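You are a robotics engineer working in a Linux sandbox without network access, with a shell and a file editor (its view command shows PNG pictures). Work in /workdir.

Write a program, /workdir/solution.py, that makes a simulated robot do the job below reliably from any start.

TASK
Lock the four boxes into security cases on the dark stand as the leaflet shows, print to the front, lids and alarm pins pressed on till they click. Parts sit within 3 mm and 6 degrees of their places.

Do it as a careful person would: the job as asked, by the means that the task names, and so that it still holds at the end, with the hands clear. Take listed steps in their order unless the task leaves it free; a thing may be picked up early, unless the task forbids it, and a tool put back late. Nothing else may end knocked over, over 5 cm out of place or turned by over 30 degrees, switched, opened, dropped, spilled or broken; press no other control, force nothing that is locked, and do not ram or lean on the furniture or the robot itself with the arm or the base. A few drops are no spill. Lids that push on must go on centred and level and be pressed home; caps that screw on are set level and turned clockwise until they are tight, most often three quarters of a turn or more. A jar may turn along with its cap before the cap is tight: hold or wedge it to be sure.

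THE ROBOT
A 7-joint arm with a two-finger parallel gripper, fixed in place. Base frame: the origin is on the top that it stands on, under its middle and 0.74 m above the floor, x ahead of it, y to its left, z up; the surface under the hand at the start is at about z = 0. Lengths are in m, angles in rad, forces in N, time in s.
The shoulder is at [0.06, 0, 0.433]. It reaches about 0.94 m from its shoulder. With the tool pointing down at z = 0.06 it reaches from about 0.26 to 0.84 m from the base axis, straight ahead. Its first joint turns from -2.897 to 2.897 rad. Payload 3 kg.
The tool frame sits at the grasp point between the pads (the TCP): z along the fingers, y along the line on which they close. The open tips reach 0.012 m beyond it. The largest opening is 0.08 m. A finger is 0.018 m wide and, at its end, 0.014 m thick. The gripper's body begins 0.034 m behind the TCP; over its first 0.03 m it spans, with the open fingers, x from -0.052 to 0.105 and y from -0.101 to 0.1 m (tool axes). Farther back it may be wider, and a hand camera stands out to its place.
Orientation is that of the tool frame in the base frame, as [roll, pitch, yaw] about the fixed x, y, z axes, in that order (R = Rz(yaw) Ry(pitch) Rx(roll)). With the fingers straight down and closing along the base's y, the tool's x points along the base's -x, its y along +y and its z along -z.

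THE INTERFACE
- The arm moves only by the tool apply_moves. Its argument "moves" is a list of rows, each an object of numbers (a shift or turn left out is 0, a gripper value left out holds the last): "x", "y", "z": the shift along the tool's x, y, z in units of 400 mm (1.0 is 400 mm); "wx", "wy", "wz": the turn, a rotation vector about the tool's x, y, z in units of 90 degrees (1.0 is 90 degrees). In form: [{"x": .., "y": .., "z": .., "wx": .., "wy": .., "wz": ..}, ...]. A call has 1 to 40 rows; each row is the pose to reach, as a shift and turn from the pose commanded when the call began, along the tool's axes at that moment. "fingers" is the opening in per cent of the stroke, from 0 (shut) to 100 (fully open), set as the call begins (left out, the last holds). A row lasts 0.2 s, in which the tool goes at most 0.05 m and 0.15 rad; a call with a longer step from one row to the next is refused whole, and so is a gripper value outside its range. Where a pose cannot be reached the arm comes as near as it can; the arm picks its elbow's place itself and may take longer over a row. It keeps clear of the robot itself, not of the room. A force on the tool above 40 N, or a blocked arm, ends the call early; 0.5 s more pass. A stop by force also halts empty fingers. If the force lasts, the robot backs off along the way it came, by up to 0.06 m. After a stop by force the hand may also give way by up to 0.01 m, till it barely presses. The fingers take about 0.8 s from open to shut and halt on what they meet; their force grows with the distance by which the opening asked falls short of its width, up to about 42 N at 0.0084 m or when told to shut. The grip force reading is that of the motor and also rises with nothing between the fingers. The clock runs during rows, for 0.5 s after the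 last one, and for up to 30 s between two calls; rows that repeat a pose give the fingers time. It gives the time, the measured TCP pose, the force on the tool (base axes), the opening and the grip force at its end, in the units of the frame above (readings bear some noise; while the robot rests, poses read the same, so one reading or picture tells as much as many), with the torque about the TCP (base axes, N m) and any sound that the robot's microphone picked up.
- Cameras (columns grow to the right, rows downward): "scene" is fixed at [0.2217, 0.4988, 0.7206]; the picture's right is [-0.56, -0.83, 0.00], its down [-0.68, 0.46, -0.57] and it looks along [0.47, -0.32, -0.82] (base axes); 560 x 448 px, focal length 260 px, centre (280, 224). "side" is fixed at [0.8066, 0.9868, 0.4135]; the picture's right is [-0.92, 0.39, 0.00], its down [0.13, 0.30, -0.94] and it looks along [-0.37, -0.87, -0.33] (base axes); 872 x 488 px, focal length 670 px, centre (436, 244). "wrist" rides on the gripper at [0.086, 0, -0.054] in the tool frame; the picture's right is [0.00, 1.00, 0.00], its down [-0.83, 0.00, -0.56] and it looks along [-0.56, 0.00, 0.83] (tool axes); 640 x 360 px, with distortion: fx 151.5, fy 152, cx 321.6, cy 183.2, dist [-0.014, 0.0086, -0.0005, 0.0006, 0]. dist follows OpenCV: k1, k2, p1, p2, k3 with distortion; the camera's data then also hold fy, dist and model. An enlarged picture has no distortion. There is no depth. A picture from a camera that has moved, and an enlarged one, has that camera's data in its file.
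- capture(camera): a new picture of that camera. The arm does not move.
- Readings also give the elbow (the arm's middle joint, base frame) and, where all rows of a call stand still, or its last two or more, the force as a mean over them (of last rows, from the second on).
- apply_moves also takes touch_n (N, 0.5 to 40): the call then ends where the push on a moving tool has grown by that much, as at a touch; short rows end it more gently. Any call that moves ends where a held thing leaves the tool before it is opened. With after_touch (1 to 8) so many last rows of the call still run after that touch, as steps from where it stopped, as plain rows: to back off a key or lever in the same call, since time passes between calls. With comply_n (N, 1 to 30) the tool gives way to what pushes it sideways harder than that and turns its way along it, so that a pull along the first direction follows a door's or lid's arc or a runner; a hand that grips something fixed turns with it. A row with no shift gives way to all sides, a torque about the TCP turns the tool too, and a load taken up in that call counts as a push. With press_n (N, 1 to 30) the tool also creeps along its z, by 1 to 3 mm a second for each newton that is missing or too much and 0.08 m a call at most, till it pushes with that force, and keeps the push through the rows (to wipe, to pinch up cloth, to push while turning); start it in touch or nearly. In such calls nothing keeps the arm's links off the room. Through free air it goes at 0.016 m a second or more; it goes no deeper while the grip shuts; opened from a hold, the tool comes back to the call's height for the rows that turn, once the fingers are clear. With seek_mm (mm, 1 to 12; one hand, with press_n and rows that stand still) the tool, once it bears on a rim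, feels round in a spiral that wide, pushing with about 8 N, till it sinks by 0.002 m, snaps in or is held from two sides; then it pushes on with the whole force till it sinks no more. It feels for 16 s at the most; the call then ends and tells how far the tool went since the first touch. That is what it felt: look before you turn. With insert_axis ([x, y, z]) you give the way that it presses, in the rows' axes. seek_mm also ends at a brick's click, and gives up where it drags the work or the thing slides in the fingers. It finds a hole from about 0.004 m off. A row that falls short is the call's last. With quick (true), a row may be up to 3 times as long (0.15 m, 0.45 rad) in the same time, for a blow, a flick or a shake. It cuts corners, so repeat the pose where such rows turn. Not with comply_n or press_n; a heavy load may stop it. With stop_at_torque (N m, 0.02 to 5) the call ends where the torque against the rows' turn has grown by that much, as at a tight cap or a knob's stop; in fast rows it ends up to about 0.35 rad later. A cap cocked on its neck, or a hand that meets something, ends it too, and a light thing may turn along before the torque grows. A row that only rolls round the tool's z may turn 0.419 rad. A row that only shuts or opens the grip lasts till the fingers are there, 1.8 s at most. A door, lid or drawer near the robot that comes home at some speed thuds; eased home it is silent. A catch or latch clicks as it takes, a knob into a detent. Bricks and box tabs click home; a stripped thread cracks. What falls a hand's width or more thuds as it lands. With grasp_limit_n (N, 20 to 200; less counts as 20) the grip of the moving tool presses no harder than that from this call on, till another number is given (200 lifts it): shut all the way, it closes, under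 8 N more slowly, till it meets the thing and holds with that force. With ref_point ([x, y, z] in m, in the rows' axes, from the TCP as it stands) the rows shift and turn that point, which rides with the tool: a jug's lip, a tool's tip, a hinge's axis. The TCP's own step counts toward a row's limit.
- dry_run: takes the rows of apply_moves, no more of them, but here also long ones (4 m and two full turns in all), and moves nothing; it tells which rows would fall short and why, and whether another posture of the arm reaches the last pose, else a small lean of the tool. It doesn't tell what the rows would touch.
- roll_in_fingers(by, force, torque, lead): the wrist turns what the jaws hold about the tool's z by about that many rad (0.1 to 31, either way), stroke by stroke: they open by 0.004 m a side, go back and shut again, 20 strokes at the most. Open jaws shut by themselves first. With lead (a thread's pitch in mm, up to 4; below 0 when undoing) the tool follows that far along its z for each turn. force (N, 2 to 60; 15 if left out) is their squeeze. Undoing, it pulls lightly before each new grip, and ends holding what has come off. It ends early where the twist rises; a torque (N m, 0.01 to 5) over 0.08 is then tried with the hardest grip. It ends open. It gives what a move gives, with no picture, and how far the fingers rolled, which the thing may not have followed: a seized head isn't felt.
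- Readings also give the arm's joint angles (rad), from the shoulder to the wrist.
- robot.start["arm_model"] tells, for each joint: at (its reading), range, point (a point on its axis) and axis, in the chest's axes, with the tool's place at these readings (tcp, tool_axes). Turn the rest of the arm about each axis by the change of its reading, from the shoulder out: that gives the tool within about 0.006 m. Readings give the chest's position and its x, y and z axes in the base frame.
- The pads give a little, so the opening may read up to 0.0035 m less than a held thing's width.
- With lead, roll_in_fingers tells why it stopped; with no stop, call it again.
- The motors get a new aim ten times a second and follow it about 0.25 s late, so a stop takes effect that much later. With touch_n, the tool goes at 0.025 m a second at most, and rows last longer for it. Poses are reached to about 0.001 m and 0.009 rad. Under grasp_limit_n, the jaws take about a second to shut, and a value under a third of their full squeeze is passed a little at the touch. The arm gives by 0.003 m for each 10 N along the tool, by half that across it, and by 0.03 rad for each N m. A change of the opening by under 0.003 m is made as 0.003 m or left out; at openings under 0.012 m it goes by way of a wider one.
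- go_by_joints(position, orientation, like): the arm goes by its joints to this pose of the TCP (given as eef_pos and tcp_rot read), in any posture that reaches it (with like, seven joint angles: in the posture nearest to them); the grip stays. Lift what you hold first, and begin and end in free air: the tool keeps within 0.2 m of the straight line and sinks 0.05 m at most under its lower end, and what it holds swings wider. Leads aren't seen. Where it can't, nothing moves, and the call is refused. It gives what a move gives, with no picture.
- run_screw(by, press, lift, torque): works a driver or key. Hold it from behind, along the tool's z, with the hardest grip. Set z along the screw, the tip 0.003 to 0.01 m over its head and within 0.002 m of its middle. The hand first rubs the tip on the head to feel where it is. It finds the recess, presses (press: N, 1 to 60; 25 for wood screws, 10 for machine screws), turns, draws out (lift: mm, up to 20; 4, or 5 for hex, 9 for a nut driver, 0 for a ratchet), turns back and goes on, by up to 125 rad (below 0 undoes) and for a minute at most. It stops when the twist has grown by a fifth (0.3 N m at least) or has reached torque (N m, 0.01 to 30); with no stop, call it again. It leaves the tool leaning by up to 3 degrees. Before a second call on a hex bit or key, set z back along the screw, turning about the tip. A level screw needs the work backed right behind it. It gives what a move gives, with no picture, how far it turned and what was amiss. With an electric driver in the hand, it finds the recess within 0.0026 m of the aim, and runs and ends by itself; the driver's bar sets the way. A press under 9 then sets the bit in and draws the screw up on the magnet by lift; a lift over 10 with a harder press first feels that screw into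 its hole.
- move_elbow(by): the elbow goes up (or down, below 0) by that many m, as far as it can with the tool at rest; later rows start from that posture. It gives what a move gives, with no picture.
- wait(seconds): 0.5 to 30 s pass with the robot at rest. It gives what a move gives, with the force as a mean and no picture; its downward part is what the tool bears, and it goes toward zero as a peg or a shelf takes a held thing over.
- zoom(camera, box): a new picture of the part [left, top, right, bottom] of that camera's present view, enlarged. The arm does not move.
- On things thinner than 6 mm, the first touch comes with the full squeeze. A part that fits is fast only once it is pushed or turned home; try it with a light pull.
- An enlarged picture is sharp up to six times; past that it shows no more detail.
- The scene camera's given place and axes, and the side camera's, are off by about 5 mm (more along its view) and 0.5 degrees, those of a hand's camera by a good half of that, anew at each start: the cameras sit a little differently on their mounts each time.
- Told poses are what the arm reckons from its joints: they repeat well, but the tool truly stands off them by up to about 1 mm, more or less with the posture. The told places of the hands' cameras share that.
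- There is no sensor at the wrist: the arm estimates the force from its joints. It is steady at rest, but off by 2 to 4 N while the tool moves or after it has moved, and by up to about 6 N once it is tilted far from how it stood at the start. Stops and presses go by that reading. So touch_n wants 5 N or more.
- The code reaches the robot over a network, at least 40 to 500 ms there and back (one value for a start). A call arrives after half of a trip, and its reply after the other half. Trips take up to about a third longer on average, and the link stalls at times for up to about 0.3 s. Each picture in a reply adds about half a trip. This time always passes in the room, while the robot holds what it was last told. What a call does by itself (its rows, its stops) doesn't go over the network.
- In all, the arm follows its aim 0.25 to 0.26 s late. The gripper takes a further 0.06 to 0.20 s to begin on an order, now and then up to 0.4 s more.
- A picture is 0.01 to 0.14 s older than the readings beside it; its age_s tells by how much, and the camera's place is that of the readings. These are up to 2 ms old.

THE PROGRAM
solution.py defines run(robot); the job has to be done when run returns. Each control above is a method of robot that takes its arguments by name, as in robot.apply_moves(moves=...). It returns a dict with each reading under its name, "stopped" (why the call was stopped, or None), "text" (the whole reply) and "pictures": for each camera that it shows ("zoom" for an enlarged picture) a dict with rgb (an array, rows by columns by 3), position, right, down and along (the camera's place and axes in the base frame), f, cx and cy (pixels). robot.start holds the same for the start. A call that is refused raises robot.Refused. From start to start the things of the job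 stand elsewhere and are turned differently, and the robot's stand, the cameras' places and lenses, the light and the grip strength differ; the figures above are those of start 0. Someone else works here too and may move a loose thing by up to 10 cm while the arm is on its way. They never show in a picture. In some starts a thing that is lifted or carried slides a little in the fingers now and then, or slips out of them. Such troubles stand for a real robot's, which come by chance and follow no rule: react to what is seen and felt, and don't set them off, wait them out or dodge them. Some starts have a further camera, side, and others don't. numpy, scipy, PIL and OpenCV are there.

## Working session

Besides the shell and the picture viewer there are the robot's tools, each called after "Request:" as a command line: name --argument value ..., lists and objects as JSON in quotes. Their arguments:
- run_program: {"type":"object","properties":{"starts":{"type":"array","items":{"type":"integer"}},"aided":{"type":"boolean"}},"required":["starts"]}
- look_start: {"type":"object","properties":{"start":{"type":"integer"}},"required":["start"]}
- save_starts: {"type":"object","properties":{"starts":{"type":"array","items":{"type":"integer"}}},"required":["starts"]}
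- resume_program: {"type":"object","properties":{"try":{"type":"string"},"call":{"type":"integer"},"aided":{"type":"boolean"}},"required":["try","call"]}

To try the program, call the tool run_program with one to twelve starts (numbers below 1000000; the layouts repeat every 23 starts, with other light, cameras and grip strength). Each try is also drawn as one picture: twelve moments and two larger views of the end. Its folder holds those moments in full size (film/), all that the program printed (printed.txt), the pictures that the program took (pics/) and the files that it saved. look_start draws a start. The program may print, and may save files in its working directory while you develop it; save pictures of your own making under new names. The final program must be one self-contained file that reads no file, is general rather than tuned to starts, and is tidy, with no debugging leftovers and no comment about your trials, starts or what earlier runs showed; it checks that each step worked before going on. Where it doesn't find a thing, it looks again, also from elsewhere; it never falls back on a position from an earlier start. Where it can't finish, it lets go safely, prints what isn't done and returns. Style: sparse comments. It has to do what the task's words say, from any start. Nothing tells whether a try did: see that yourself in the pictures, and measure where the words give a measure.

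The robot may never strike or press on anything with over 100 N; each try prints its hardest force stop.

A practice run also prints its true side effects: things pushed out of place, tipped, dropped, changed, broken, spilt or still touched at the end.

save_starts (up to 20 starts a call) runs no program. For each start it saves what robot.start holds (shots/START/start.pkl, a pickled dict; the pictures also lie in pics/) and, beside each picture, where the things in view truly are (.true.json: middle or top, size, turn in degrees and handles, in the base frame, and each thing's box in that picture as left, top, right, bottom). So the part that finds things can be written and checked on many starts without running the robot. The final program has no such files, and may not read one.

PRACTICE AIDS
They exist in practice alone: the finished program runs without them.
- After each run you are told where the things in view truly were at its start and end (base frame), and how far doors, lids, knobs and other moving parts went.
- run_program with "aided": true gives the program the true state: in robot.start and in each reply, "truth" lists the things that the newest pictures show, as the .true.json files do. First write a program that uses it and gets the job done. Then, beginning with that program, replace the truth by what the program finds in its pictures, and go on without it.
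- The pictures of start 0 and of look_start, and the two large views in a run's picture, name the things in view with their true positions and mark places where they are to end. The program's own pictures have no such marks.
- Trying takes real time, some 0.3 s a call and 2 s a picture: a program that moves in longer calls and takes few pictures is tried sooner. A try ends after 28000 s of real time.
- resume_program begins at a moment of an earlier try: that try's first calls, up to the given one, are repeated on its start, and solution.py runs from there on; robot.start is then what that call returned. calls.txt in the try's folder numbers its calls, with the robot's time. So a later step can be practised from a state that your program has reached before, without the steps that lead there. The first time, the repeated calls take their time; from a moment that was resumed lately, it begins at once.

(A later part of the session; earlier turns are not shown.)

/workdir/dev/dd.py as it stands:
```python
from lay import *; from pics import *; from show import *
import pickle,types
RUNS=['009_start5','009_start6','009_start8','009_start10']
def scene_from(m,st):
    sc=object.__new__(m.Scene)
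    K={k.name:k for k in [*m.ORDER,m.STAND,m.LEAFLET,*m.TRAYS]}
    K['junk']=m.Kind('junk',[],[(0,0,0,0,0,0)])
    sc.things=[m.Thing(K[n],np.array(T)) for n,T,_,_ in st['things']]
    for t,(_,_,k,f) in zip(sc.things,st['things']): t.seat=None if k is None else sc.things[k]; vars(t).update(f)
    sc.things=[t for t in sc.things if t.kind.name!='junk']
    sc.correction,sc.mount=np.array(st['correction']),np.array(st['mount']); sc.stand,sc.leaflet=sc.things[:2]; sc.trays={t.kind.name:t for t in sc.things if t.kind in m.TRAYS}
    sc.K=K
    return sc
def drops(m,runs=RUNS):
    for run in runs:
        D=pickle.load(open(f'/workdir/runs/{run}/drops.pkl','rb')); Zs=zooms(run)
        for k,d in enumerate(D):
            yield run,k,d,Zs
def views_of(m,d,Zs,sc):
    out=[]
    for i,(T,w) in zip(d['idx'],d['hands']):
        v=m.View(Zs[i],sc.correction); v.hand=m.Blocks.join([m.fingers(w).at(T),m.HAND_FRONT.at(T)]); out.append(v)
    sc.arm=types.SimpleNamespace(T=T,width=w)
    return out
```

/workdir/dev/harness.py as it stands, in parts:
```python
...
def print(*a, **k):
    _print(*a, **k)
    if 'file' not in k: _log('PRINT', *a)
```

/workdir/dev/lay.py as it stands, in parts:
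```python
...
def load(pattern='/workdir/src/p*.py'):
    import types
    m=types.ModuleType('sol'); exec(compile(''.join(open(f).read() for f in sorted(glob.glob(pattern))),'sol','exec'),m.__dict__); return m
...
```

View /workdir/tmp/a.png

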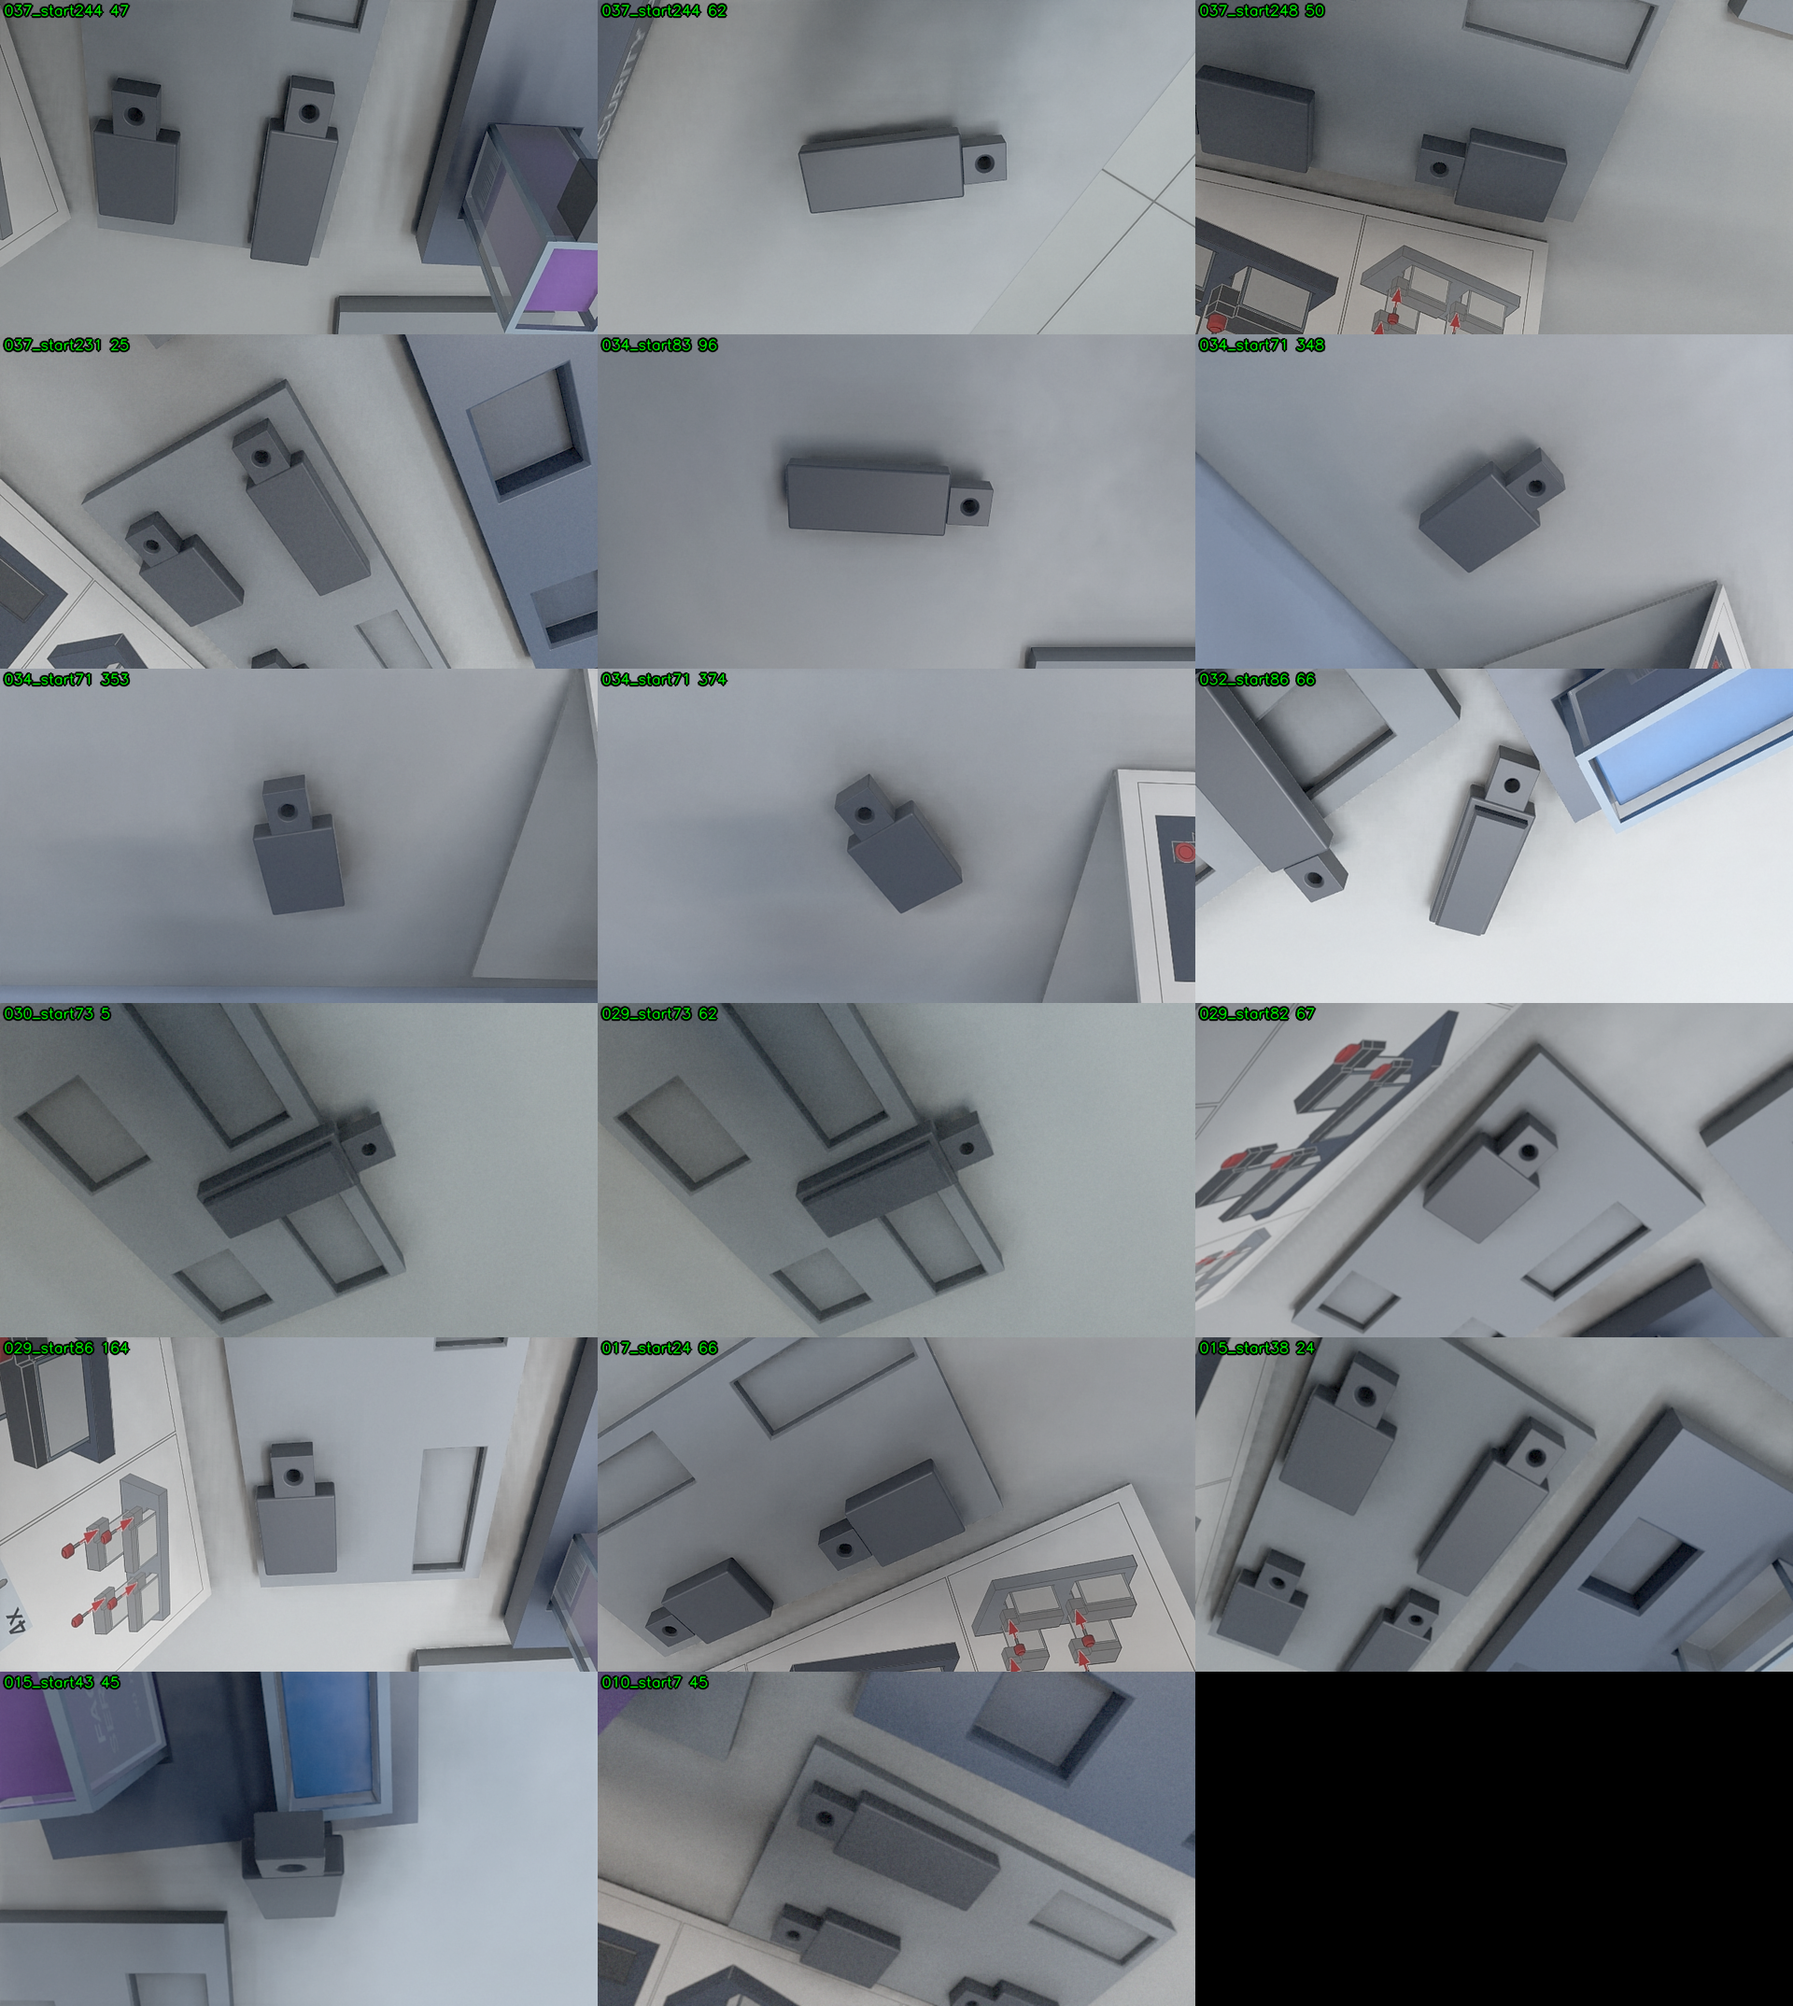

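```bash
cd /workdir/dev; ls; grep -l "drops(" *.py; cat ed.py; cat build.sh; cat ../src/p3_arm.py | sed -n 1,138p | grep -n "def " ; cat ../src/p7_motion.py
```

```text
P1.pkl
aided.py
build.sh
bx.py
cal.py
dd.py
dims.py
drops.py
dsheet.py
ed.py
fake.py
fakes.sh
flips.py
geo.py
h1.py
h2.py
h3.py
harness.py
lay.py
lg.sh
lidtest.py
m1.py
m2.py
m3.py
m4.py
m5.py
main.py
mkresume.py
p9probe.py
p9probe2.py
pics.py
pindrop.py
pk.py
plan_test.py
pn.py
probe.py
rehunt.py
resume.py
rooms.py
s1.py
s2.py
sc.py
show.py
st.py
sum.sh
t10.py
t11.py
t12.py
t13.py
t14.py
t15.py
t16.py
t17.py
t18.py
t19.py
t20.py
t21.py
t22.py
t23.py
t24.py
t25.py
t26.py
t27.py
t28.py
t29.py
t30.py
t31.py
t32.py
t40.py
t41.py
t42.py
t43.py
t44.py
t45.py
t46.py
t50.py
t51.py
t9.py
tests.py
upset.py
v1.py
v2.py
v3.py
view.py
w2.py
wall.py
cal.py
dd.py
h1.py
h2.py
pk.py
pn.py
def sub(p,a,b,n=1):
    p='/workdir/'+p if '/' in p else __import__('glob').glob(f'/workdir/src/{p}*.py')[0]
    s=open(p).read(); assert s.count(a)>=1,(p,a); assert n!=1 or s.count(a)==1,(p,a,s.count(a)); open(p,'w').write(s.replace(a,b))
#!/bin/bash
# build.sh final | dev [extra files]
cd /workdir
if [ "$1" = final ]; then cat src/p*.py > solution.py; else shift; cat src/p*.py dev/harness.py "$@" > solution.py; fi
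python3 -c "import ast;ast.parse(open('solution.py').read())" && wc -l solution.py
31:def fingers(width):
39:def forward(q):
56:    def balls(*items):
68:def postures(T, step=.16):
94:def track(T, q):
107:def arm_gaps(q, room):
118:def squeeze(gap, least, ample):
123:def best_posture(T, room):


# ---------------------------------------------------------------- moving the arm

def between(A, B, fractions):
    fractions = np.asarray(fractions)[:, None]
    T = frame(turn=fractions * turn_of(B @ inv(A))) @ A
    T[:, :3, 3] = A[:3, 3] + fractions * (B - A)[:3, 3]
    return T


def eased(A, B, pace=.035):
    """A straight run of poses that starts and ends gently."""
    distance, angle = apart(A, B)
    t = np.linspace(0, 1, int(1.5 * max(distance / pace, angle / .12)) + 3)[1:]
    return list(between(A, B, t * t * (3 - 2 * t)))


def steady(A, B, pace):
    return list(between(A, B, np.linspace(0, 1, int(apart(A, B)[0] / pace) + 2)[1:]))


class Space:
    """The postures that keep the arm, and the body that it carries, a margin off the room and off the robot."""

    def __init__(self, room, body, margin):
        self.room, self.body, self.margin = room, body, margin

    def clear(self, q0, q1):
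        q = np.linspace(q0, q1, int(np.abs(q1 - q0).max() / .04) + 1)
        T = forward(q)[0]
        to_room, to_self = arm_gaps(q, self.room)
        to_trunk = self.body.distances(place(inv(T), TRUNK[:, :3])) - TRUNK[:, 3:]
        return (min(to_room.min(), to_self.min(), to_trunk.min()) > self.margin / 2 and T[:, 2, 2].max() < .3
                and self.body.at(T).gap(self.room.near(T[:, :3, 3], .22)).min() > self.margin)

    def column(self, T, q, least):
        """The clear postures straight above T, each with its rise and the tool's height."""
        found = []
        for rise in np.r_[np.arange(0, least, .02), least + np.arange(0, .24, .015)]:
            q = track(raised(T, rise), q)
            if q is None or rise and min(arm_gaps(q, self.room)) < .004:
                break
            if rise >= least and self.clear(q, q):
                found.append((rise, T[2, 3] + rise, q))
        return found

    def route(self, starts, goals):
        """How far to rise in one column, and the postures to swing through to the other; none if no way is found."""
        def cost(pair):
            (rise, start, _), (drop, goal, _) = pair
            return max(start, goal) + .3 * (rise + drop) + .02 * (rise > 0)

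        if not (starts and goals):
            return 0, []
        for (rise, _, q0), (_, _, q1) in sorted(itertools.product(starts, goals), key=cost):
            if self.clear(q0, q1):
                return rise, [q1]
        trees = [[[q] for *_, q in column[:7:2]] for column in (starts, goals)]
        middle, chance = (starts[0][2] + goals[0][2]) / 2, np.random.default_rng(0)
        for k, spread in enumerate(np.linspace(.15, 1, 1200)):
            via = (middle + spread * chance.normal(size=7)).clip(LIMITS[:, 0] + .1, LIMITS[:, 1] - .1)
            if not self.clear(via, via):
                continue
            nearest = [min(tree, key=lambda path: np.linalg.norm(path[-1] - via)) for tree in trees]
            joins = [self.clear(path[-1], via) for path in nearest]
            if all(joins):
                way = self.shortened(nearest[0] + [via] + nearest[1][::-1])
                return next(rise for rise, _, q in starts if q is way[0]), way[1:]
            if any(joins) and k > 300:
                side = joins.index(True)
                trees[side].append(nearest[side] + [via])
        return 0, []

    def shortened(self, way):
        skip = next(k for k in range(len(way) - 1, 0, -1) if k == 1 or self.clear(way[0], way[k]))
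        return way[:1] + (self.shortened(way[skip:]) if skip < len(way) - 1 else way[skip:])


class Arm:
    """The robot's moves, in base-frame poses."""

    def __init__(self, robot):
        self.robot, self.clicks, self.least_width = robot, 0, -1
        self.note(robot.start)
        self.aim = self.T

    def note(self, reply, aim=None):
        self.T = frame(reply['eef_pos'], Rotation.from_euler('xyz', reply['tcp_rot']).as_rotvec())
        self.q, self.force = np.array(reply['joint angles']), np.array(reply['wrist_force'])
        self.width, self.stopped = reply['grip_width'], reply['stopped']
        self.aim = self.T if self.stopped else aim
        sounds = [line for line in reply['text'].splitlines() if line.startswith('heard')]
        self.clicks += any('click' in line or 'snap' in line for line in sounds)
        if self.width < self.least_width:
            raise Trouble('the part slipped out of the fingers')

    def follow(self, poses, opening=None, **options):
        """Runs through the poses; false if the arm was stopped."""
        if opening is not None:
            options['fingers'] = float(np.clip(100 * opening / STROKE, 0, 100))
        for k in range(0, len(poses), 40):
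            part = poses[k:k + 40]
            rows = [np.r_[D[:3, 3] / .4, turn_of(D) / (np.pi / 2)].tolist() for D in inv(self.aim) @ part]
            moves = [dict(zip(('x', 'y', 'z', 'wx', 'wy', 'wz'), row)) for row in rows]
            self.note(self.robot.apply_moves(moves=moves, **options), part[-1])
            if self.stopped:
                return False
        return True

    def glide(self, T, opening=None):
        """Goes straight to T through free air."""
        if not self.follow(eased(self.aim, T), opening) or apart(self.T, T)[0] > .004:
            self.aim = self.T
            raise Trouble('the arm fell short of its aim')

    def feel(self, T, pace, force):
        """Goes straight toward T; false if it met that force on the way."""
        return self.follow(steady(self.aim, T, pace), touch_n=force)

    def grip(self, opening):
        self.least_width = -1
        self.follow([self.aim], opening)

    def swing(self, q):
        """Goes to a posture along the straight line between the joint angles, in hops that hardly bow."""
        def flat(q0, q1):
            path = forward(np.linspace(q0, q1, 15))[0][:, :3, 3]
            bow = np.linalg.norm(path - np.linspace(path[0], path[-1], 15), axis=1).max()
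            return bow < .16 and path[:, 2].min() > min(path[0, 2], path[-1, 2]) - .035

        hops = next(h for h in (np.linspace(self.q, q, n) for n in itertools.count(2)) if all(map(flat, h, h[1:])))
        for q in hops[1:]:
            self.hop(q)

    def hop(self, q, splits=3):
        T = forward(q)[0]
        try:
            self.note(self.robot.go_by_joints(position=T[:3, 3].tolist(), like=q.tolist(),
                                              orientation=Rotation.from_matrix(T[:3, :3]).as_euler('xyz').tolist()), T)
        except self.robot.Refused:
            if splits:
                self.hop((self.q + q) / 2, splits - 1)
                self.hop(q, splits - 1)
            else:
                self.follow(list(forward(np.linspace(self.q, q, int(np.abs(q - self.q).sum() / .06) + 2))[0]))
        if self.stopped:
            raise Trouble('the arm was stopped on its way')

    def rise(self, height, way=Z):
        """Goes straight up by that much, or as far as the arm can."""
        q, line = self.q, frame(np.linspace(0, height * way, 6)[1:]) @ self.aim
        goals = [T for T in line if q is not None and (q := track(T, q)) is not None]
        if goals and not self.follow(eased(self.aim, goals[-1])):
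            raise Trouble('the arm was stopped on its way up')
        if apart(self.aim, self.T)[0] > .004:
            self.aim = self.T

    def back_away(self, room, body):
        """Turns the joints a little, to take the links away from whatever they are close to."""
        options = self.q + np.random.default_rng(0).uniform(-.2, .2, (200, 7))
        paths = np.linspace(self.q, options.clip(LIMITS[:, 0] + .05, LIMITS[:, 1] - .05), 6, axis=1)
        gaps = np.minimum(*arm_gaps(paths, room))
        for k in np.argsort(-gaps[:, -1]):
            if gaps[k].argmin() == 0 and body.at(forward(paths[k])[0]).gap(room).min() > .01:
                return self.swing(paths[k, -1])

    def travel(self, T, q, least, room, load=Blocks.of()):
        """Goes over everything in the room to a place at least so high above T, where the posture would be q."""
        body = Blocks.join([HAND, fingers(self.width), load])
        for _ in range(2):
            if min(arm_gaps(self.q, room)) < .004:
                self.back_away(room, body)
        for margin in (.018, .018, .009, .009, .004):
            space = Space(room, body, margin)
            rise, stops = space.route(space.column(forward(self.q)[0], self.q, 0), space.column(T, q, least))
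            if rise:
                self.rise(rise + .003)
            if stops and Space(room, body, .6 * margin).clear(self.q, stops[0]):
                for stop in stops:
                    self.swing(stop)
                return
        raise NoWay('no clear way for the arm')
```

```bash
cd /workdir/dev; cat h2.py; cat h3.py | head -40; cat harness.py | head -120
```

```text
from h1 import *
import functools
ims=[]
for run in sys.argv[2:]:
  run,_,only=run.partition(':'); only=[int(a) for a in only.split(',')] if only else None
  prev=[]
  for run,k,d,Zs in drops(m,[run]):
    sc=scene_from(m,d['state']); kind=sc.K[d['kind']]; fn=f'/workdir/tmp/hunt_{run}_{k}.pkl'
    if only is None or k in only:
        vs=views_of(m,d,Zs,sc); known=[t for t in sc.things if not t.lost]+prev
        for root in [t for t in known if t.seat is None and not t.kind.zones and t.kind is not m.LEAFLET]:
            G=sc.group(root); hid=[t.kind.solids.at(t.T) for t in known if not t.within(root)]
            S=[s for v in vs if (s:=m.Sighting(v,G,root.T,m.Blocks.join([v.hand]+hid))).share]
            if S:
                x=m.adjust(S,lambda x:[root.T@m.frame(x[:3],x[3:])]*len(S),np.array([.002,.002,.0005,.001,.001,.01]),np.zeros(6),(4,3,2,1.5)); sc.shift(root,root.T@m.frame(x[:3],x[3:]))
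        tr=true_of(d,sc,kind,[m.place(t.T,mid(kind)) for t in prev if t.kind is kind]); t0=time.time()
        clues=[m.Clues(v,kind,known,v.hand) for v in vs]
        F=m.hunt(clues,kind,m.Blocks.join([m.TABLE,m.MOUNT]+[t.kind.solids.at(t.T) for t in known]),d['T'][:3,3],.2,.045)
        mer,T,sco=F[0]; C=kind.hull.T[0]
        other=next((f for f in F if m.apart(f[1]@C,T@C)[0]>.03),(0,0,0)); flip=next((f for f in F if m.apart(f[1]@C,T@C)[0]<.03 and m.apart(f[1],T)[1]>.4),(0,0,0))
        pm=''
        if kind.print:
            V=[T@C@f@m.inv(C) for f in m.FLIPS]; pm=np.array([sum(c.print_match(kind,P) for c in clues) for P in V]); T=V[pm.argmax()]; pm=np.sort(pm)[::-1].round(2)
        print(run[4:],k,kind.name,f'merit {mer:.2f} score {sco:.2f} other {other[0]:.2f}/{other[2]:.2f} flip {flip[0]:.2f}','err',tr and ((m.place(T,mid(kind))-tr['centre'])*1e3).round(),tr and tr['tilt'],round(np.degrees(np.arccos(np.clip(T[2,2],-1,1)))),pm,f'{time.time()-t0:.0f}s',flush=True)
        pickle.dump(T,open(fn,'wb'))
        for v,c in list(zip(vs,clues))[:3]:
            im=overlay(m,v,[(kind,T,c.hiders)],S=2); u=(v.project(T,mid(kind)[None])[0]*2).astype(int).clip((130,130),np.array(im.shape[1::-1])-130)
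            ims.append(label(im[u[1]-130:u[1]+130,u[0]-130:u[0]+130],f'{run[9:]} {k} {kind.name}'))
    if os.path.exists(fn): prev.append(m.Thing(kind,pickle.load(open(fn,'rb'))))
sheet(ims,f'/workdir/tmp/{sys.argv[1]}.png',6)
from rehunt import *
H={g[0]['index']:(g,sc,kind,views) for g,sc,kind,views in hunts('010_start2')}
g,sc,kind,views=H[44]
case=min((t for t in sc.things if t.kind.name=='tall case'),key=lambda t:np.linalg.norm(t.T[:2,3]-(.359,-.26))); T0=case.T@m.frame(m.FLOOR*m.Z)
clues=[m.Clues(v,kind,sc.known()) for v in views]
solids=m.Blocks.join([m.TABLE,m.MOUNT]+[t.kind.solids.at(t.T) for t in sc.known()])
f=lambda T:(str((m.place(T,kind.hull.T[0,:3,3])*1e3).round())+' up '+str(T[2,:3].round(2)))
for T in (T0,m.refine(clues,kind,T0)):
    print(f(T),[c.support(kind,T).round(3) for c in clues],kind.hull.at(T).gap(solids))
ims=[]
for c in clues: ims+=[overlay(m,c.view,[(kind,T0,c.hiders)],S=1),(np.dstack([np.linalg.norm(c.view.field,axis=2),c.tint,1-c.fresh])*255).clip(0,255).astype(np.uint8)]
sheet(ims,'../tmp/a.png')


# ======== development harness
import pickle as _pk, time as _time
_LOG = open('log.txt', 'w'); _REC = []; _Z = [0]
np.set_printoptions(suppress=True, linewidth=200)
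def _log(*a):
    print(*a, file=_LOG); _LOG.flush()
def _d(A, B):
    D = inv(A) @ B
    return np.r_[D[:3, 3] * 1e3, turn_of(D) * 1e3].round(1)
def _w(A, B):
    return np.r_[(B - A)[:3, 3] * 1e3, turn_of(B @ inv(A)) * 1e3].round(1)
class _Robot:
    def __init__(s, r): s.r = r; s.start = r.start; s.Refused = r.Refused; s.n = 0; s.last = r.start; s.truth = r.start.get('truth')
    def __getattr__(s, name):
        def call(**kw):
            s.n += 1
            try: rep = getattr(s.r, name)(**kw)
            except s.r.Refused as e:
                _log(f'  #{s.n} {name} REFUSED', e); raise
            if name == 'zoom':
                _Z[0] += 1; s.truth = rep.get('truth')
                rep['pictures']['zoom']['index'] = _Z[0]
            elif 'time_s' in rep:
                s.last = rep
                extra = [l for l in rep['text'].split('\n') if l.split(':')[0] not in ('time_s', 'eef_pos', 'tcp_rot', 'wrist_force', 'ft_torque', 'grip_width', 'gripper_force', 'joint angles', 'elbow', 'chest position', 'chest axes', 'mean force', 'stopped') and not l.startswith(('joints allow', 'stops so far', 'hardest press'))]
                if extra or rep['stopped']: _log(f'  #{s.n} EXTRA', rep['stopped'], extra)
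            return rep
        return call
_follow, _swing, _locate, _vinit = Arm.follow, Arm.swing, locate, View.__init__
def _f(self, poses, opening=None, **o):
    ok = None
    try:
        ok = _follow(self, poses, opening, **o)
        return ok
    finally:
        _log(f'  #{self.robot.n} t{self.robot.last["time_s"]:.0f} n{len(poses)} z{poses[-1][2,3]*1e3:.1f}', '' if opening is None else f'o{opening*1e3:.0f}', '' if ok else 'FAIL', _w(poses[-1], self.T), 'F', self.force.round(0), f'w{self.width*1e3:.1f}', *o.values())
def _s(self, q):
    try: _swing(self, q)
    finally: _log(f'  #{self.robot.n} t{self.robot.last["time_s"]:.0f} swing', (self.T[:3,3]*1e3).round(), q.round(1), 'dq', np.abs(q - self.q).max().round(2), f'w{self.width*1e3:.1f}')
def _vi(self, picture, correction=np.eye(4), hand=Blocks.of()):
    _vinit(self, picture, correction, hand); self.index = picture.get('index'); self.correction = correction
def locate(view, kind, T, spread, hiders, pivot=None):
    R, score = _locate(view, kind, T, spread, hiders, pivot)
    if spread[1] == .0012: return R, score
    P = T if pivot is None else pivot
    _log(f'  see[{view.index}] {kind.name} {score:.2f}', _d(P, R @ inv(T) @ P), f'f{view.f:.0f}', (R[:3, 3]*1e3).round(1), round(np.degrees(yaw_of(R)), 1))
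    _REC.append(dict(index=view.index, correction=view.correction, kind=kind.name, T=T, R=R, score=score, spread=spread, hiders=(hiders.T, hiders.half), pivot=pivot, edges=kind.edges, solids=(kind.solids.T, kind.solids.half), rounds=kind.rounds))
    return R, score
Arm.follow, Arm.swing, View.__init__ = _f, _s, _vi
def _wrap(cls, name, fmt):
    old = getattr(cls, name)
    def new(self, *a, **k):
        t0 = _time.process_time(); _log(f'{name}', fmt(self, *a, **k)); r = old(self, *a, **k); dt = _time.process_time() - t0
        if dt > 2: _log(f'  ({name} cpu {dt:.1f})')
        return r
    setattr(cls, name, new)
_wrap(Job, 'pick', lambda s, p: f'{p.part.kind.name} cost {p.cost:.2f} tcp {(p.grip[:3, 3] * 1e3).round()} x {p.grip[:3, 0].round(2)}' + ('' if p.step.final else f' ASIDE up {p.step.home()[2, :3].round(1)} at {(p.step.home()[:3, 3] * 1e3).round()}'))
_fh = Scene.find_held
def _find_held(self, view, part, trust):
    T, P, acc, got = part.T, self.arm.T, self.accept, []
    self.accept = lambda t, R, s: got.append((R, s)) or acc(t, R, s)
    try: ok = _fh(self, view, part, trust)
    finally: del self.accept
    R, score = got[0]; kind = part.kind; hiders = self.hiders(view, part)
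    _log(f'  held[{view.index}] {kind.name} {score:.2f}', _d(P, R @ inv(T) @ P), ok)
    _REC.append(dict(index=view.index, correction=view.correction, kind=kind.name, T=T, R=R, score=score, spread=(.011, .0006, .011, .012, .28, .012), hiders=(hiders.T, hiders.half), pivot=P, edges=kind.edges, solids=(kind.solids.T, kind.solids.half), rounds=kind.rounds))
    return ok
Scene.find_held = _find_held
_wrap(Job, 'slide', lambda s, p: f'{_d(p.part.T, p.step.home())} cost {p.cost:.2f}')
_wrap(Job, 'put', lambda s, *a: '')
_wrap(Scene, 'review', lambda s, *a: '')
_wrap(Planner, 'regrasp', lambda s, p, *a: f'{p.kind.name} direct {a[1].cost if len(a) > 1 else None}')
_wrap(Job, 'push_home', lambda s, p, *a: p.kind.name)
_wrap(Scene, 'search_round', lambda s, p, c, *a: f'{p.kind.name} {(c * 1e3).round()}')
_hunt = hunt; _HUNTS = []
def hunt(clues, kind, solids, centre, radius, ceiling, guesses):
    t0 = _time.process_time(); T, score = _hunt(clues, kind, solids, centre, radius, ceiling, guesses)
    _log(f'  HUNT {[c.view.index for c in clues]} {kind.name} {score:.2f} at', (place(T, kind.hull.T[0, :3, 3]) * 1e3).round(), 'up', T[2, :3].round(2), f'ceil {ceiling:.3f} cpu {_time.process_time() - t0:.0f}')
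    for c in clues:
        _REC.append(dict(index=c.view.index, correction=c.view.correction, kind=kind.name, T=T, R=T, score=score, hiders=(c.hiders.T, c.hiders.half), edges=kind.edges, solids=(kind.solids.T, kind.solids.half), rounds=kind.rounds, hand=(c.view.hand.T, c.view.hand.half), hunt=(centre, radius, ceiling, guesses), state=_state(_JOB[0]), pivot=None))
    return T, score
_JOB = []; _jinit = Job.__init__
def _ji(self, robot):
    _jinit(self, robot); _JOB.append(self)
Job.__init__ = _ji
_KINDS = {k.name: k for k in [*ORDER, STAND, LEAFLET, *TRAYS]}
_STATES = {}
def _state(job):
    sc = job.scene
    return dict(things=[(t.kind.name, t.T.tolist(), sc.things.index(t.seat) if t.seat else None, {k: v for k, v in vars(t).items() if isinstance(v, (bool, int))}) for t in sc.things], correction=sc.correction.tolist(), mount=sc.mount.tolist())
def _restore(job, st):
    sc = job.scene; sc.things = [Thing(_KINDS[n], np.array(T)) for n, T, _, _ in st['things']]
    for t, (_, _, k, flags) in zip(sc.things, st['things']):
        t.seat = None if k is None else sc.things[k]; vars(t).update(flags)
    sc.correction, sc.mount = np.array(st['correction']), np.array(st['mount'])
    sc.stand, sc.leaflet = sc.things[:2]; sc.trays = {t.kind.name: t for t in sc.things if t.kind in TRAYS}
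_advance = Job.advance
def _adv(self):
    _STATES[self.arm.robot.n] = _state(self); _log(f'== advance after call {self.arm.robot.n}')
    return _advance(self)
Job.advance = _adv
_print = print
def print(*a, **k):
    _print(*a, **k)
    if 'file' not in k: _log('PRINT', *a)
```

```bash
cd /workdir/dev; sed -n 1,30p h1.py; ls ../tmp/hunt_* | wc -l; python - <<'EOF'
import pickle
for run in ['009_start5','009_start6','009_start8','009_start10']:
    D=pickle.load(open(f'/workdir/runs/{run}/drops.pkl','rb')); print(run,[(k,d['kind'],d['idx']) for k,d in enumerate(D)])
EOF
ls /workdir/runs/*/drops.pkl; cat lidtest.py; cat resume.py; cat mkresume.py; cat main.py
```

```text
from dd import *
import time
m=load(); np.set_printoptions(suppress=True,linewidth=200)
NAMES={'tall case':'tall security case','wide case':'wide security case','tall box':'face serum box','wide box':'whitening strips box','tall lid':'short case lid','wide lid':'long case lid','pin':'alarm pin'}
def mid(kind):
    c=kind.hull.corners(); return (c.min(0)+c.max(0))/2
def true_of(d,sc,kind,prev):
    known=[m.place(t.T,mid(kind)) for t in sc.things if t.kind is kind and not t.lost]+prev
    c=[t for t in d['truth'] if t['name']==NAMES[kind.name] and all(np.linalg.norm(np.array(t['centre'])-k)>.012 for k in known)]
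    return min(c,key=lambda t:np.linalg.norm(np.array(t['centre'])[:2]-d['T'][:2,3]),default=None)
if __name__=='__main__':
  for run,k,d,Zs in drops(m,sys.argv[1:]):
    sc=scene_from(m,d['state']); vs=views_of(m,d,Zs,sc); kind=sc.K[d['kind']]; known=[t for t in sc.things if not t.lost]
    tr=true_of(d,sc,kind,[]); t0=time.time()
    clues=[m.Clues(v,kind,known,v.hand) for v in vs]
    P=m.rough_poses(clues,kind,d['T'][:3,3],.14,.04)
    if tr is None: print(run,k,kind.name,'no truth'); continue
    e=np.array([(np.linalg.norm(m.place(T,mid(kind))-tr['centre'])*1e3,np.degrees(np.arccos(np.clip(T[2,2],-1,1)))) for T in P])
    t=tr['tilt']; dt=np.abs(e[:,1]-t) if not kind.print else np.minimum(np.abs(e[:,1]-t),np.abs(180-e[:,1]-t))
    good=np.flatnonzero((e[:,0]<7)&(dt<13))
    print(run,k,kind.name,'away',round(np.linalg.norm(tr['centre'][:2]-d['T'][:2,3])*1e3),'tilt',t,'z',tr['centre'][2],'rank',good[:3],'top',e[0].round(),f'{time.time()-t0:.0f}s',flush=True)
26
009_start5 [(0, 'tall box', [12, 13, 14]), (1, 'wide case', [16, 17, 18]), (2, 'tall lid', [20, 21, 22]), (3, 'wide box', [24, 25, 26]), (4, 'tall case', [28, 29, 30]), (5, 'wide lid', [32, 33, 34]), (6, 'wide lid', [36, 37, 38]), (7, 'tall box', [40, 41, 42]), (8, 'tall lid', [44, 45, 46])]
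009_start6 [(0, 'tall box', [11, 12, 13])]
009_start8 [(0, 'tall case', [10, 11, 12]), (1, 'wide box', [14, 15, 16]), (2, 'wide case', [18, 19, 20]), (3, 'pin', [22, 23, 24]), (4, 'wide lid', [26, 27, 28]), (5, 'tall lid', [30, 31, 32]), (6, 'tall box', [34, 35, 36]), (7, 'tall case', [38, 39, 40]), (8, 'wide case', [42, 43, 44])]
009_start10 [(0, 'tall box', [17, 18, 19]), (1, 'tall case', [21, 22, 23]), (2, 'wide box', [25, 26, 27]), (3, 'pin', [29, 30, 31]), (4, 'pin', [33, 34, 35]), (5, 'tall box', [37, 38, 39]), (6, 'wide box', [41, 42, 43])]
/workdir/runs/009_start10/drops.pkl
/workdir/runs/009_start5/drops.pkl
/workdir/runs/009_start6/drops.pkl
/workdir/runs/009_start8/drops.pkl
from lay import *
m=load(); globals().update({k:v for k,v in m.__dict__.items() if not k.startswith('__')})
np.set_printoptions(suppress=True,linewidth=200)
g=Grips(LIDS['wide']); print(len(g.T))
for s in map(int,sys.argv[1:]):
    L=layout(m,s); things=[Thing(STAND,L['stand']),Thing(LEAFLET,L['lid tray']@frame((.06,.07,0)))]
    for tr,items in TRAYS.items():
        things.append(Thing(tr,L[tr.name])); things+=[Thing(k,L[tr.name]@frame(p)) for k,p in items if k is PIN or 'lid' in k.name]
    goals=[]
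    for size in ROWS:
        for x in COLUMNS:
            things.append(Thing(CASES[size],L['stand']@frame((x,ROWS[size],.008))))
            if size=='wide': goals.append(things[-1].T@frame((0,0,.07)))
    D=inv(L['stand'])@L['lid tray']; out=f'{s} tray at {(D[:2,3]*1e3).round()} {np.degrees(yaw_of(D)):.0f}: '
    room=lambda p:Blocks.join([TABLE,MOUNT]+[t.kind.hull.at(t.T) for t in things if t is not p])
    lids=[t for t in things if t.kind is LIDS['wide']]
    takes=[g.rate(p.T,room(p),np.inf)[0] for p in lids]; puts=[g.rate(T,room(None),np.inf)[0] for T in goals]
    hands=[np.isfinite(hand_cost(p.T@g.T,g.opening,room(p))).sum() for p in lids]
    print(out,'hand',*hands,'take',*[np.isfinite(t).sum() for t in takes],'put',*[np.isfinite(t).sum() for t in puts],np.array([[(g.cost+a+b).min() for a in takes] for b in puts]).round(2).tolist())

def _survey(self):
    _restore(_JOB[-1], {'things': [('stand', [[-0.9846212155186919, 0.174627834245374, -0.005116781924509126, 0.40696489973813704], [-0.1746324261658768, -0.9846335881303773, 0.0004613641932078033, -0.21209936613831462], [-0.004957588316151834, 0.0013478250143518012, 0.9999868027558246, -0.00018411591002690344], [0.0, 0.0, 0.0, 1.0]], None, {'fitted': False, 'lost': False, 'stray': False, 'troubles': 0}), ('leaflet', [[-0.9993095906543932, -0.037152954474027916, 0.0, 0.347660819812343], [0.037152954474027916, -0.9993095906543931, 0.0, -0.4806097109085315], [0.0, 0.0, 1.0, 0.0], [0.0, 0.0, 0.0, 1.0]], None, {'fitted': False, 'lost': False, 'stray': False, 'troubles': 0}), ('box tray', [[-0.9999926413917825, -0.0038362953855964757, 0.0, 0.14938517450851568], [0.003836295385596477, -0.9999926413917825, 0.0, -0.28044820007239396], [0.0, 0.0, 0.9999999999999999, 0.0], [0.0, 0.0, 0.0, 1.0]], None, {'fitted': False,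 'lost': False, 'stray': False, 'troubles': 0}), ('wide box', [[-0.9848840621317385, 0.1731291949457604, -0.005446651844744743, 0.3456833263002493], [-0.17313440997987406, -0.984898080341266, 0.0004974143251889208, -0.182087043931432], [-0.005278280004501864, 0.0014328982946602562, 0.9999850431694812, 0.01132376325013444], [0.0, 0.0, 0.0, 1.0]], 13, {'fitted': True, 'lost': False, 'troubles': 0}), ('wide box', [[-0.9853587830494065, 0.1703849330772226, -0.006086316428150518, 0.46897982834697455], [-0.17038830032627575, -0.9853769968234217, 3.525872585563206e-05, -0.16102561703487495], [-0.005991308648042709, 0.001071779606641435, 0.9999814775830385, 0.012173059878672161], [0.0, 0.0, 0.0, 1.0]], 12, {'fitted': True, 'lost': False, 'troubles': 0}), ('tall box', [[-0.9847362852517176, 0.17395745938696794, -0.005766353464541514, 0.4828215160995509], [-0.17396792921055998, -0.9847503755460173, 0.0013628896392212687, -0.23942814685387862], [-0.0054413339206745796, 0.0023452474518572313, 0.9999824456956988, 0.011809129041899482], [0.0, 0.0, 0.0, 1.0]], 14, {'fitted': True, 'lost': False, 'troubles': 0}), ('tall box', [[-0.9836903377422919, 0.17980868769875163, -0.004706937487134079, 0.35985961481612644], [-0.17981696052079632, -0.9836990987116675, 0.0013942391889573745, -0.2608882144481822], [-0.004379513844881356, 0.002217886810976861, 0.9999879503456898, 0.01121525940133758], [0.0, 0.0, 0.0, 1.0]], 15, {'fitted': True, 'lost': False, 'troubles': 0}), ('pin', [[-0.9999926411964687, -0.003836301376105841, 1.8565075421765915e-05, 0.22555815127236264], [0.003836301066317492, -0.9999926412306509, -1.669356018747337e-05, -0.17740361773210442], [1.8628980333577254e-05, -1.662221612420693e-05, 0.9999999996883315, 0.03695641332231599], [0.0, 0.0, 0.0, 1.0]], 2, {'fitted': False, 'lost':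 False, 'stray': False, 'troubles': 0}), ('pin', [[-0.9999926413785066, -0.003836296457367596, -4.28120533030011e-06, 0.17619381448898727], [0.0038362964897034474, -0.9999926413588904, -7.5705002306979145e-06, -0.17751260438080194], [-4.252131143231041e-06, -7.586868495232532e-06, 0.9999999999621795, 0.036941000642026996], [0.0, 0.0, 0.0, 1.0]], 2, {'fitted': False, 'lost': False, 'stray': False, 'troubles': 0}), ('pin', [[-0.9999926413904541, -0.003836295652251398, -7.815423228551373e-07, 0.12692145864554108], [0.0038362956550420622, -0.9999926413842648, -3.6010655179866895e-06, -0.17764392905264978], [-7.677218197953782e-07, -3.6040372465689943e-06, 0.9999999999932108, 0.03692611882899471], [0.0, 0.0, 0.0, 1.0]], 2, {'fitted': False, 'lost': False, 'stray': False, 'troubles': 0}), ('pin', [[-0.9999926413665484, -0.0038363016152036704, -1.6342793672219923e-06, 0.07766985663193109], [0.003836301612815572, -0.9999926413668243, 1.4618928166683093e-06, -0.17776184858870625], [-1.6398756029334616e-06, 1.4556124705626613e-06, 0.999999999997596, 0.03691142888596205], [0.0, 0.0, 0.0, 1.0]], 2, {'fitted': False, 'lost': False, 'stray': False, 'troubles': 0}), ('case tray', [[-0.9952937012848546, 0.09689351332472158, -0.0014475007035399383, 0.7052531162955405], [-0.09689579258851146, -0.9952932500783905, 0.0015974126074523509, -0.24365815269104024], [-0.0012859087599517583, 0.00173015143449227, 0.9999976765046386, 0.0016095613483818785], [0.0, 0.0, 0.0, 1.0]], None, {'fitted': False, 'lost': False, 'stray': False, 'troubles': 0}), ('wide case', [[-0.9853587830494065, 0.1703849330772226, -0.006086316428150518, 0.46900417361268704], [-0.17038830032627575, -0.9853769968234217, 3.525872585563206e-05, -0.1610257580697784], [-0.005991308648042709, 0.001071779606641435, 0.9999814775830385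, 0.008173133968340006], [0.0, 0.0, 0.0, 1.0]], 0, {'fitted': True, 'lost': False, 'troubles': 0}), ('wide case', [[-0.9848840621317385, 0.1731291949457604, -0.005446651844744743, 0.3457051129076282], [-0.17313440997987406, -0.984898080341266, 0.0004974143251889208, -0.18208903358873274], [-0.005278280004501864, 0.0014328982946602562, 0.9999850431694812, 0.007323823077456518], [0.0, 0.0, 0.0, 1.0]], 0, {'fitted': True, 'lost': False, 'troubles': 0}), ('tall case', [[-0.9847362852517176, 0.17395745938696794, -0.005766353464541514, 0.4828445815134091], [-0.17396792921055998, -0.9847503755460173, 0.0013628896392212687, -0.2394335984124355], [-0.0054413339206745796, 0.0023452474518572313, 0.9999824456956988, 0.0078091992591166875], [0.0, 0.0, 0.0, 1.0]], 0, {'fitted': True, 'lost': False, 'troubles': 0}), ('tall case', [[-0.9836903377422919, 0.17980868769875163, -0.004706937487134079, 0.3598784425660751], [-0.17981696052079632, -0.9836990987116675, 0.0013942391889573745, -0.26089379140493807], [-0.004379513844881356, 0.002217886810976861, 0.9999879503456898, 0.007215307599954822], [0.0, 0.0, 0.0, 1.0]], 0, {'fitted': True, 'lost': False, 'troubles': 0}), ('lid tray', [[-0.9999972392917315, -0.0023497678429669003, 0.0, 0.41384153244648303], [0.0023497678429669, -0.9999972392917313, 0.0, -0.39300599099868705], [0.0, 0.0, 1.0000000000000002, 0.0], [0.0, 0.0, 0.0, 1.0]], None, {'fitted': False, 'lost': False, 'stray': False, 'troubles': 0}), ('wide lid', [[-0.9848840621317385, 0.1731291949457604, -0.005446651844744743, 0.3453238472784961], [-0.17313440997987406, -0.984898080341266, 0.0004974143251889208, -0.18205421458596951], [-0.005278280004501864, 0.0014328982946602562, 0.9999850431694812, 0.07732277609932021], [0.0, 0.0, 0.0, 1.0]], 13, {'fitted': True, 'lost': False, 'troubles':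 1}), ('wide lid', [[-0.9853587830494065, 0.1703849330772226, -0.006086316428150518, 0.46857813146271643], [-0.17038830032627575, -0.9853769968234217, 3.525872585563206e-05, -0.1610232899589685], [-0.005991308648042709, 0.001071779606641435, 0.9999814775830385, 0.0781718373991527], [0.0, 0.0, 0.0, 1.0]], 12, {'fitted': True, 'lost': False, 'troubles': 1}), ('tall lid', [[-0.9836903377422919, 0.17980868769875163, -0.004706937487134079, 0.35939833494238743], [-0.17981696052079632, -0.9836990987116675, 0.0013942391889573745, -0.26075157900766444], [-0.004379513844881356, 0.002217886810976861, 0.9999879503456898, 0.10921407853521517], [0.0, 0.0, 0.0, 1.0]], 15, {'fitted': True, 'lost': False, 'troubles': 0}), ('tall lid', [[-0.9847362852517176, 0.17395745938696794, -0.005766353464541514, 0.48225641346002585], [-0.17396792921055998, -0.9847503755460173, 0.0013628896392212687, -0.23929458366923492], [-0.0054413339206745796, 0.0023452474518572313, 0.9999824456956988, 0.10980740872007796], [0.0, 0.0, 0.0, 1.0]], 14, {'fitted': True, 'lost': False, 'troubles': 0})], 'correction': [[0.9999830813101674, -0.0025730918083442474, -0.005216923611556899, 0.001369192122781644], [0.0025851473053105853, 0.9999940010099757, 0.002305419152842036, -0.0024160328752373516], [0.005210960260147217, -0.0023188666641868827, 0.9999837342429928, 0.0023900857775183163], [0.0, 0.0, 0.0, 1.0]], 'mount': [[0.00015221825433193287, -0.8281556903301226, -0.5604981082960423, 0.0860229934633962], [0.9999999868355613, 0.00015756061123088795, 3.877539503495977e-05, 0.00016075160244810593], [5.6200360493308094e-05, -0.5604981068197226, 0.8281557034115188, -0.05337629393765364], [0.0, 0.0, 0.0, 1.0]]}); self.fence([self.stand, *self.trays.values()]); _JOB[-1].doubt = True
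Scene.survey = _survey
_rinit = _Robot.__init__
def _ri(s, r):
    _rinit(s, r); s.start = dict(r.start, pictures=dict(wrist=dict({'position': [0.3803, 0.0609, 0.3987], 'right': [0.0014, 1.0, 0.0055], 'down': [0.8231, -0.0043, 0.5679], 'along': [0.568, 0.0038, -0.8231], 'f': 151.5, 'cx': 321.6, 'cy': 183.2}, rgb=np.zeros((360, 640, 3), np.uint8))))
_Robot.__init__ = _ri
"""mkresume.py RUN call -> dev/resume.py : goes on from the state saved at that call"""
import pickle,sys,json,glob,numpy as np
st=pickle.load(open(f'/workdir/runs/{sys.argv[1]}/states.pkl','rb'))[int(sys.argv[2])]
p=json.load(open(sorted(glob.glob(f'/workdir/runs/{sys.argv[1]}/pics/*wrist.json'))[0]))
lens={k:p[k] for k in ('position','right','down','along','f','cx','cy')}
open('/workdir/dev/resume.py','w').write(f'''
def _survey(self):
    _restore(_JOB[-1], {st!r}); self.fence([self.stand, *self.trays.values()]); _JOB[-1].doubt = True
Scene.survey = _survey
_rinit = _Robot.__init__
def _ri(s, r):
    _rinit(s, r); s.start = dict(r.start, pictures=dict(wrist=dict({lens!r}, rgb=np.zeros((360, 640, 3), np.uint8))))
_Robot.__init__ = _ri
''')
_run = run
def run(robot):
    try: _run(_Robot(robot))
    finally:
        import resource; _log('peak MB', resource.getrusage(resource.RUSAGE_SELF).ru_maxrss // 1024, resource.getrlimit(resource.RLIMIT_AS))
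        _log('correction', _d(np.eye(4), _JOB[-1].scene.correction))
        _pk.dump(_REC, open('rec.pkl', 'wb')); _pk.dump(_STATES, open('states.pkl', 'wb'))
_work = Job.work
def _w2(self):
    try: _work(self)
    except Exception:
        import traceback; _log('PRINT TRACEBACK', traceback.format_exc()); raise
Job.work = _w2
```

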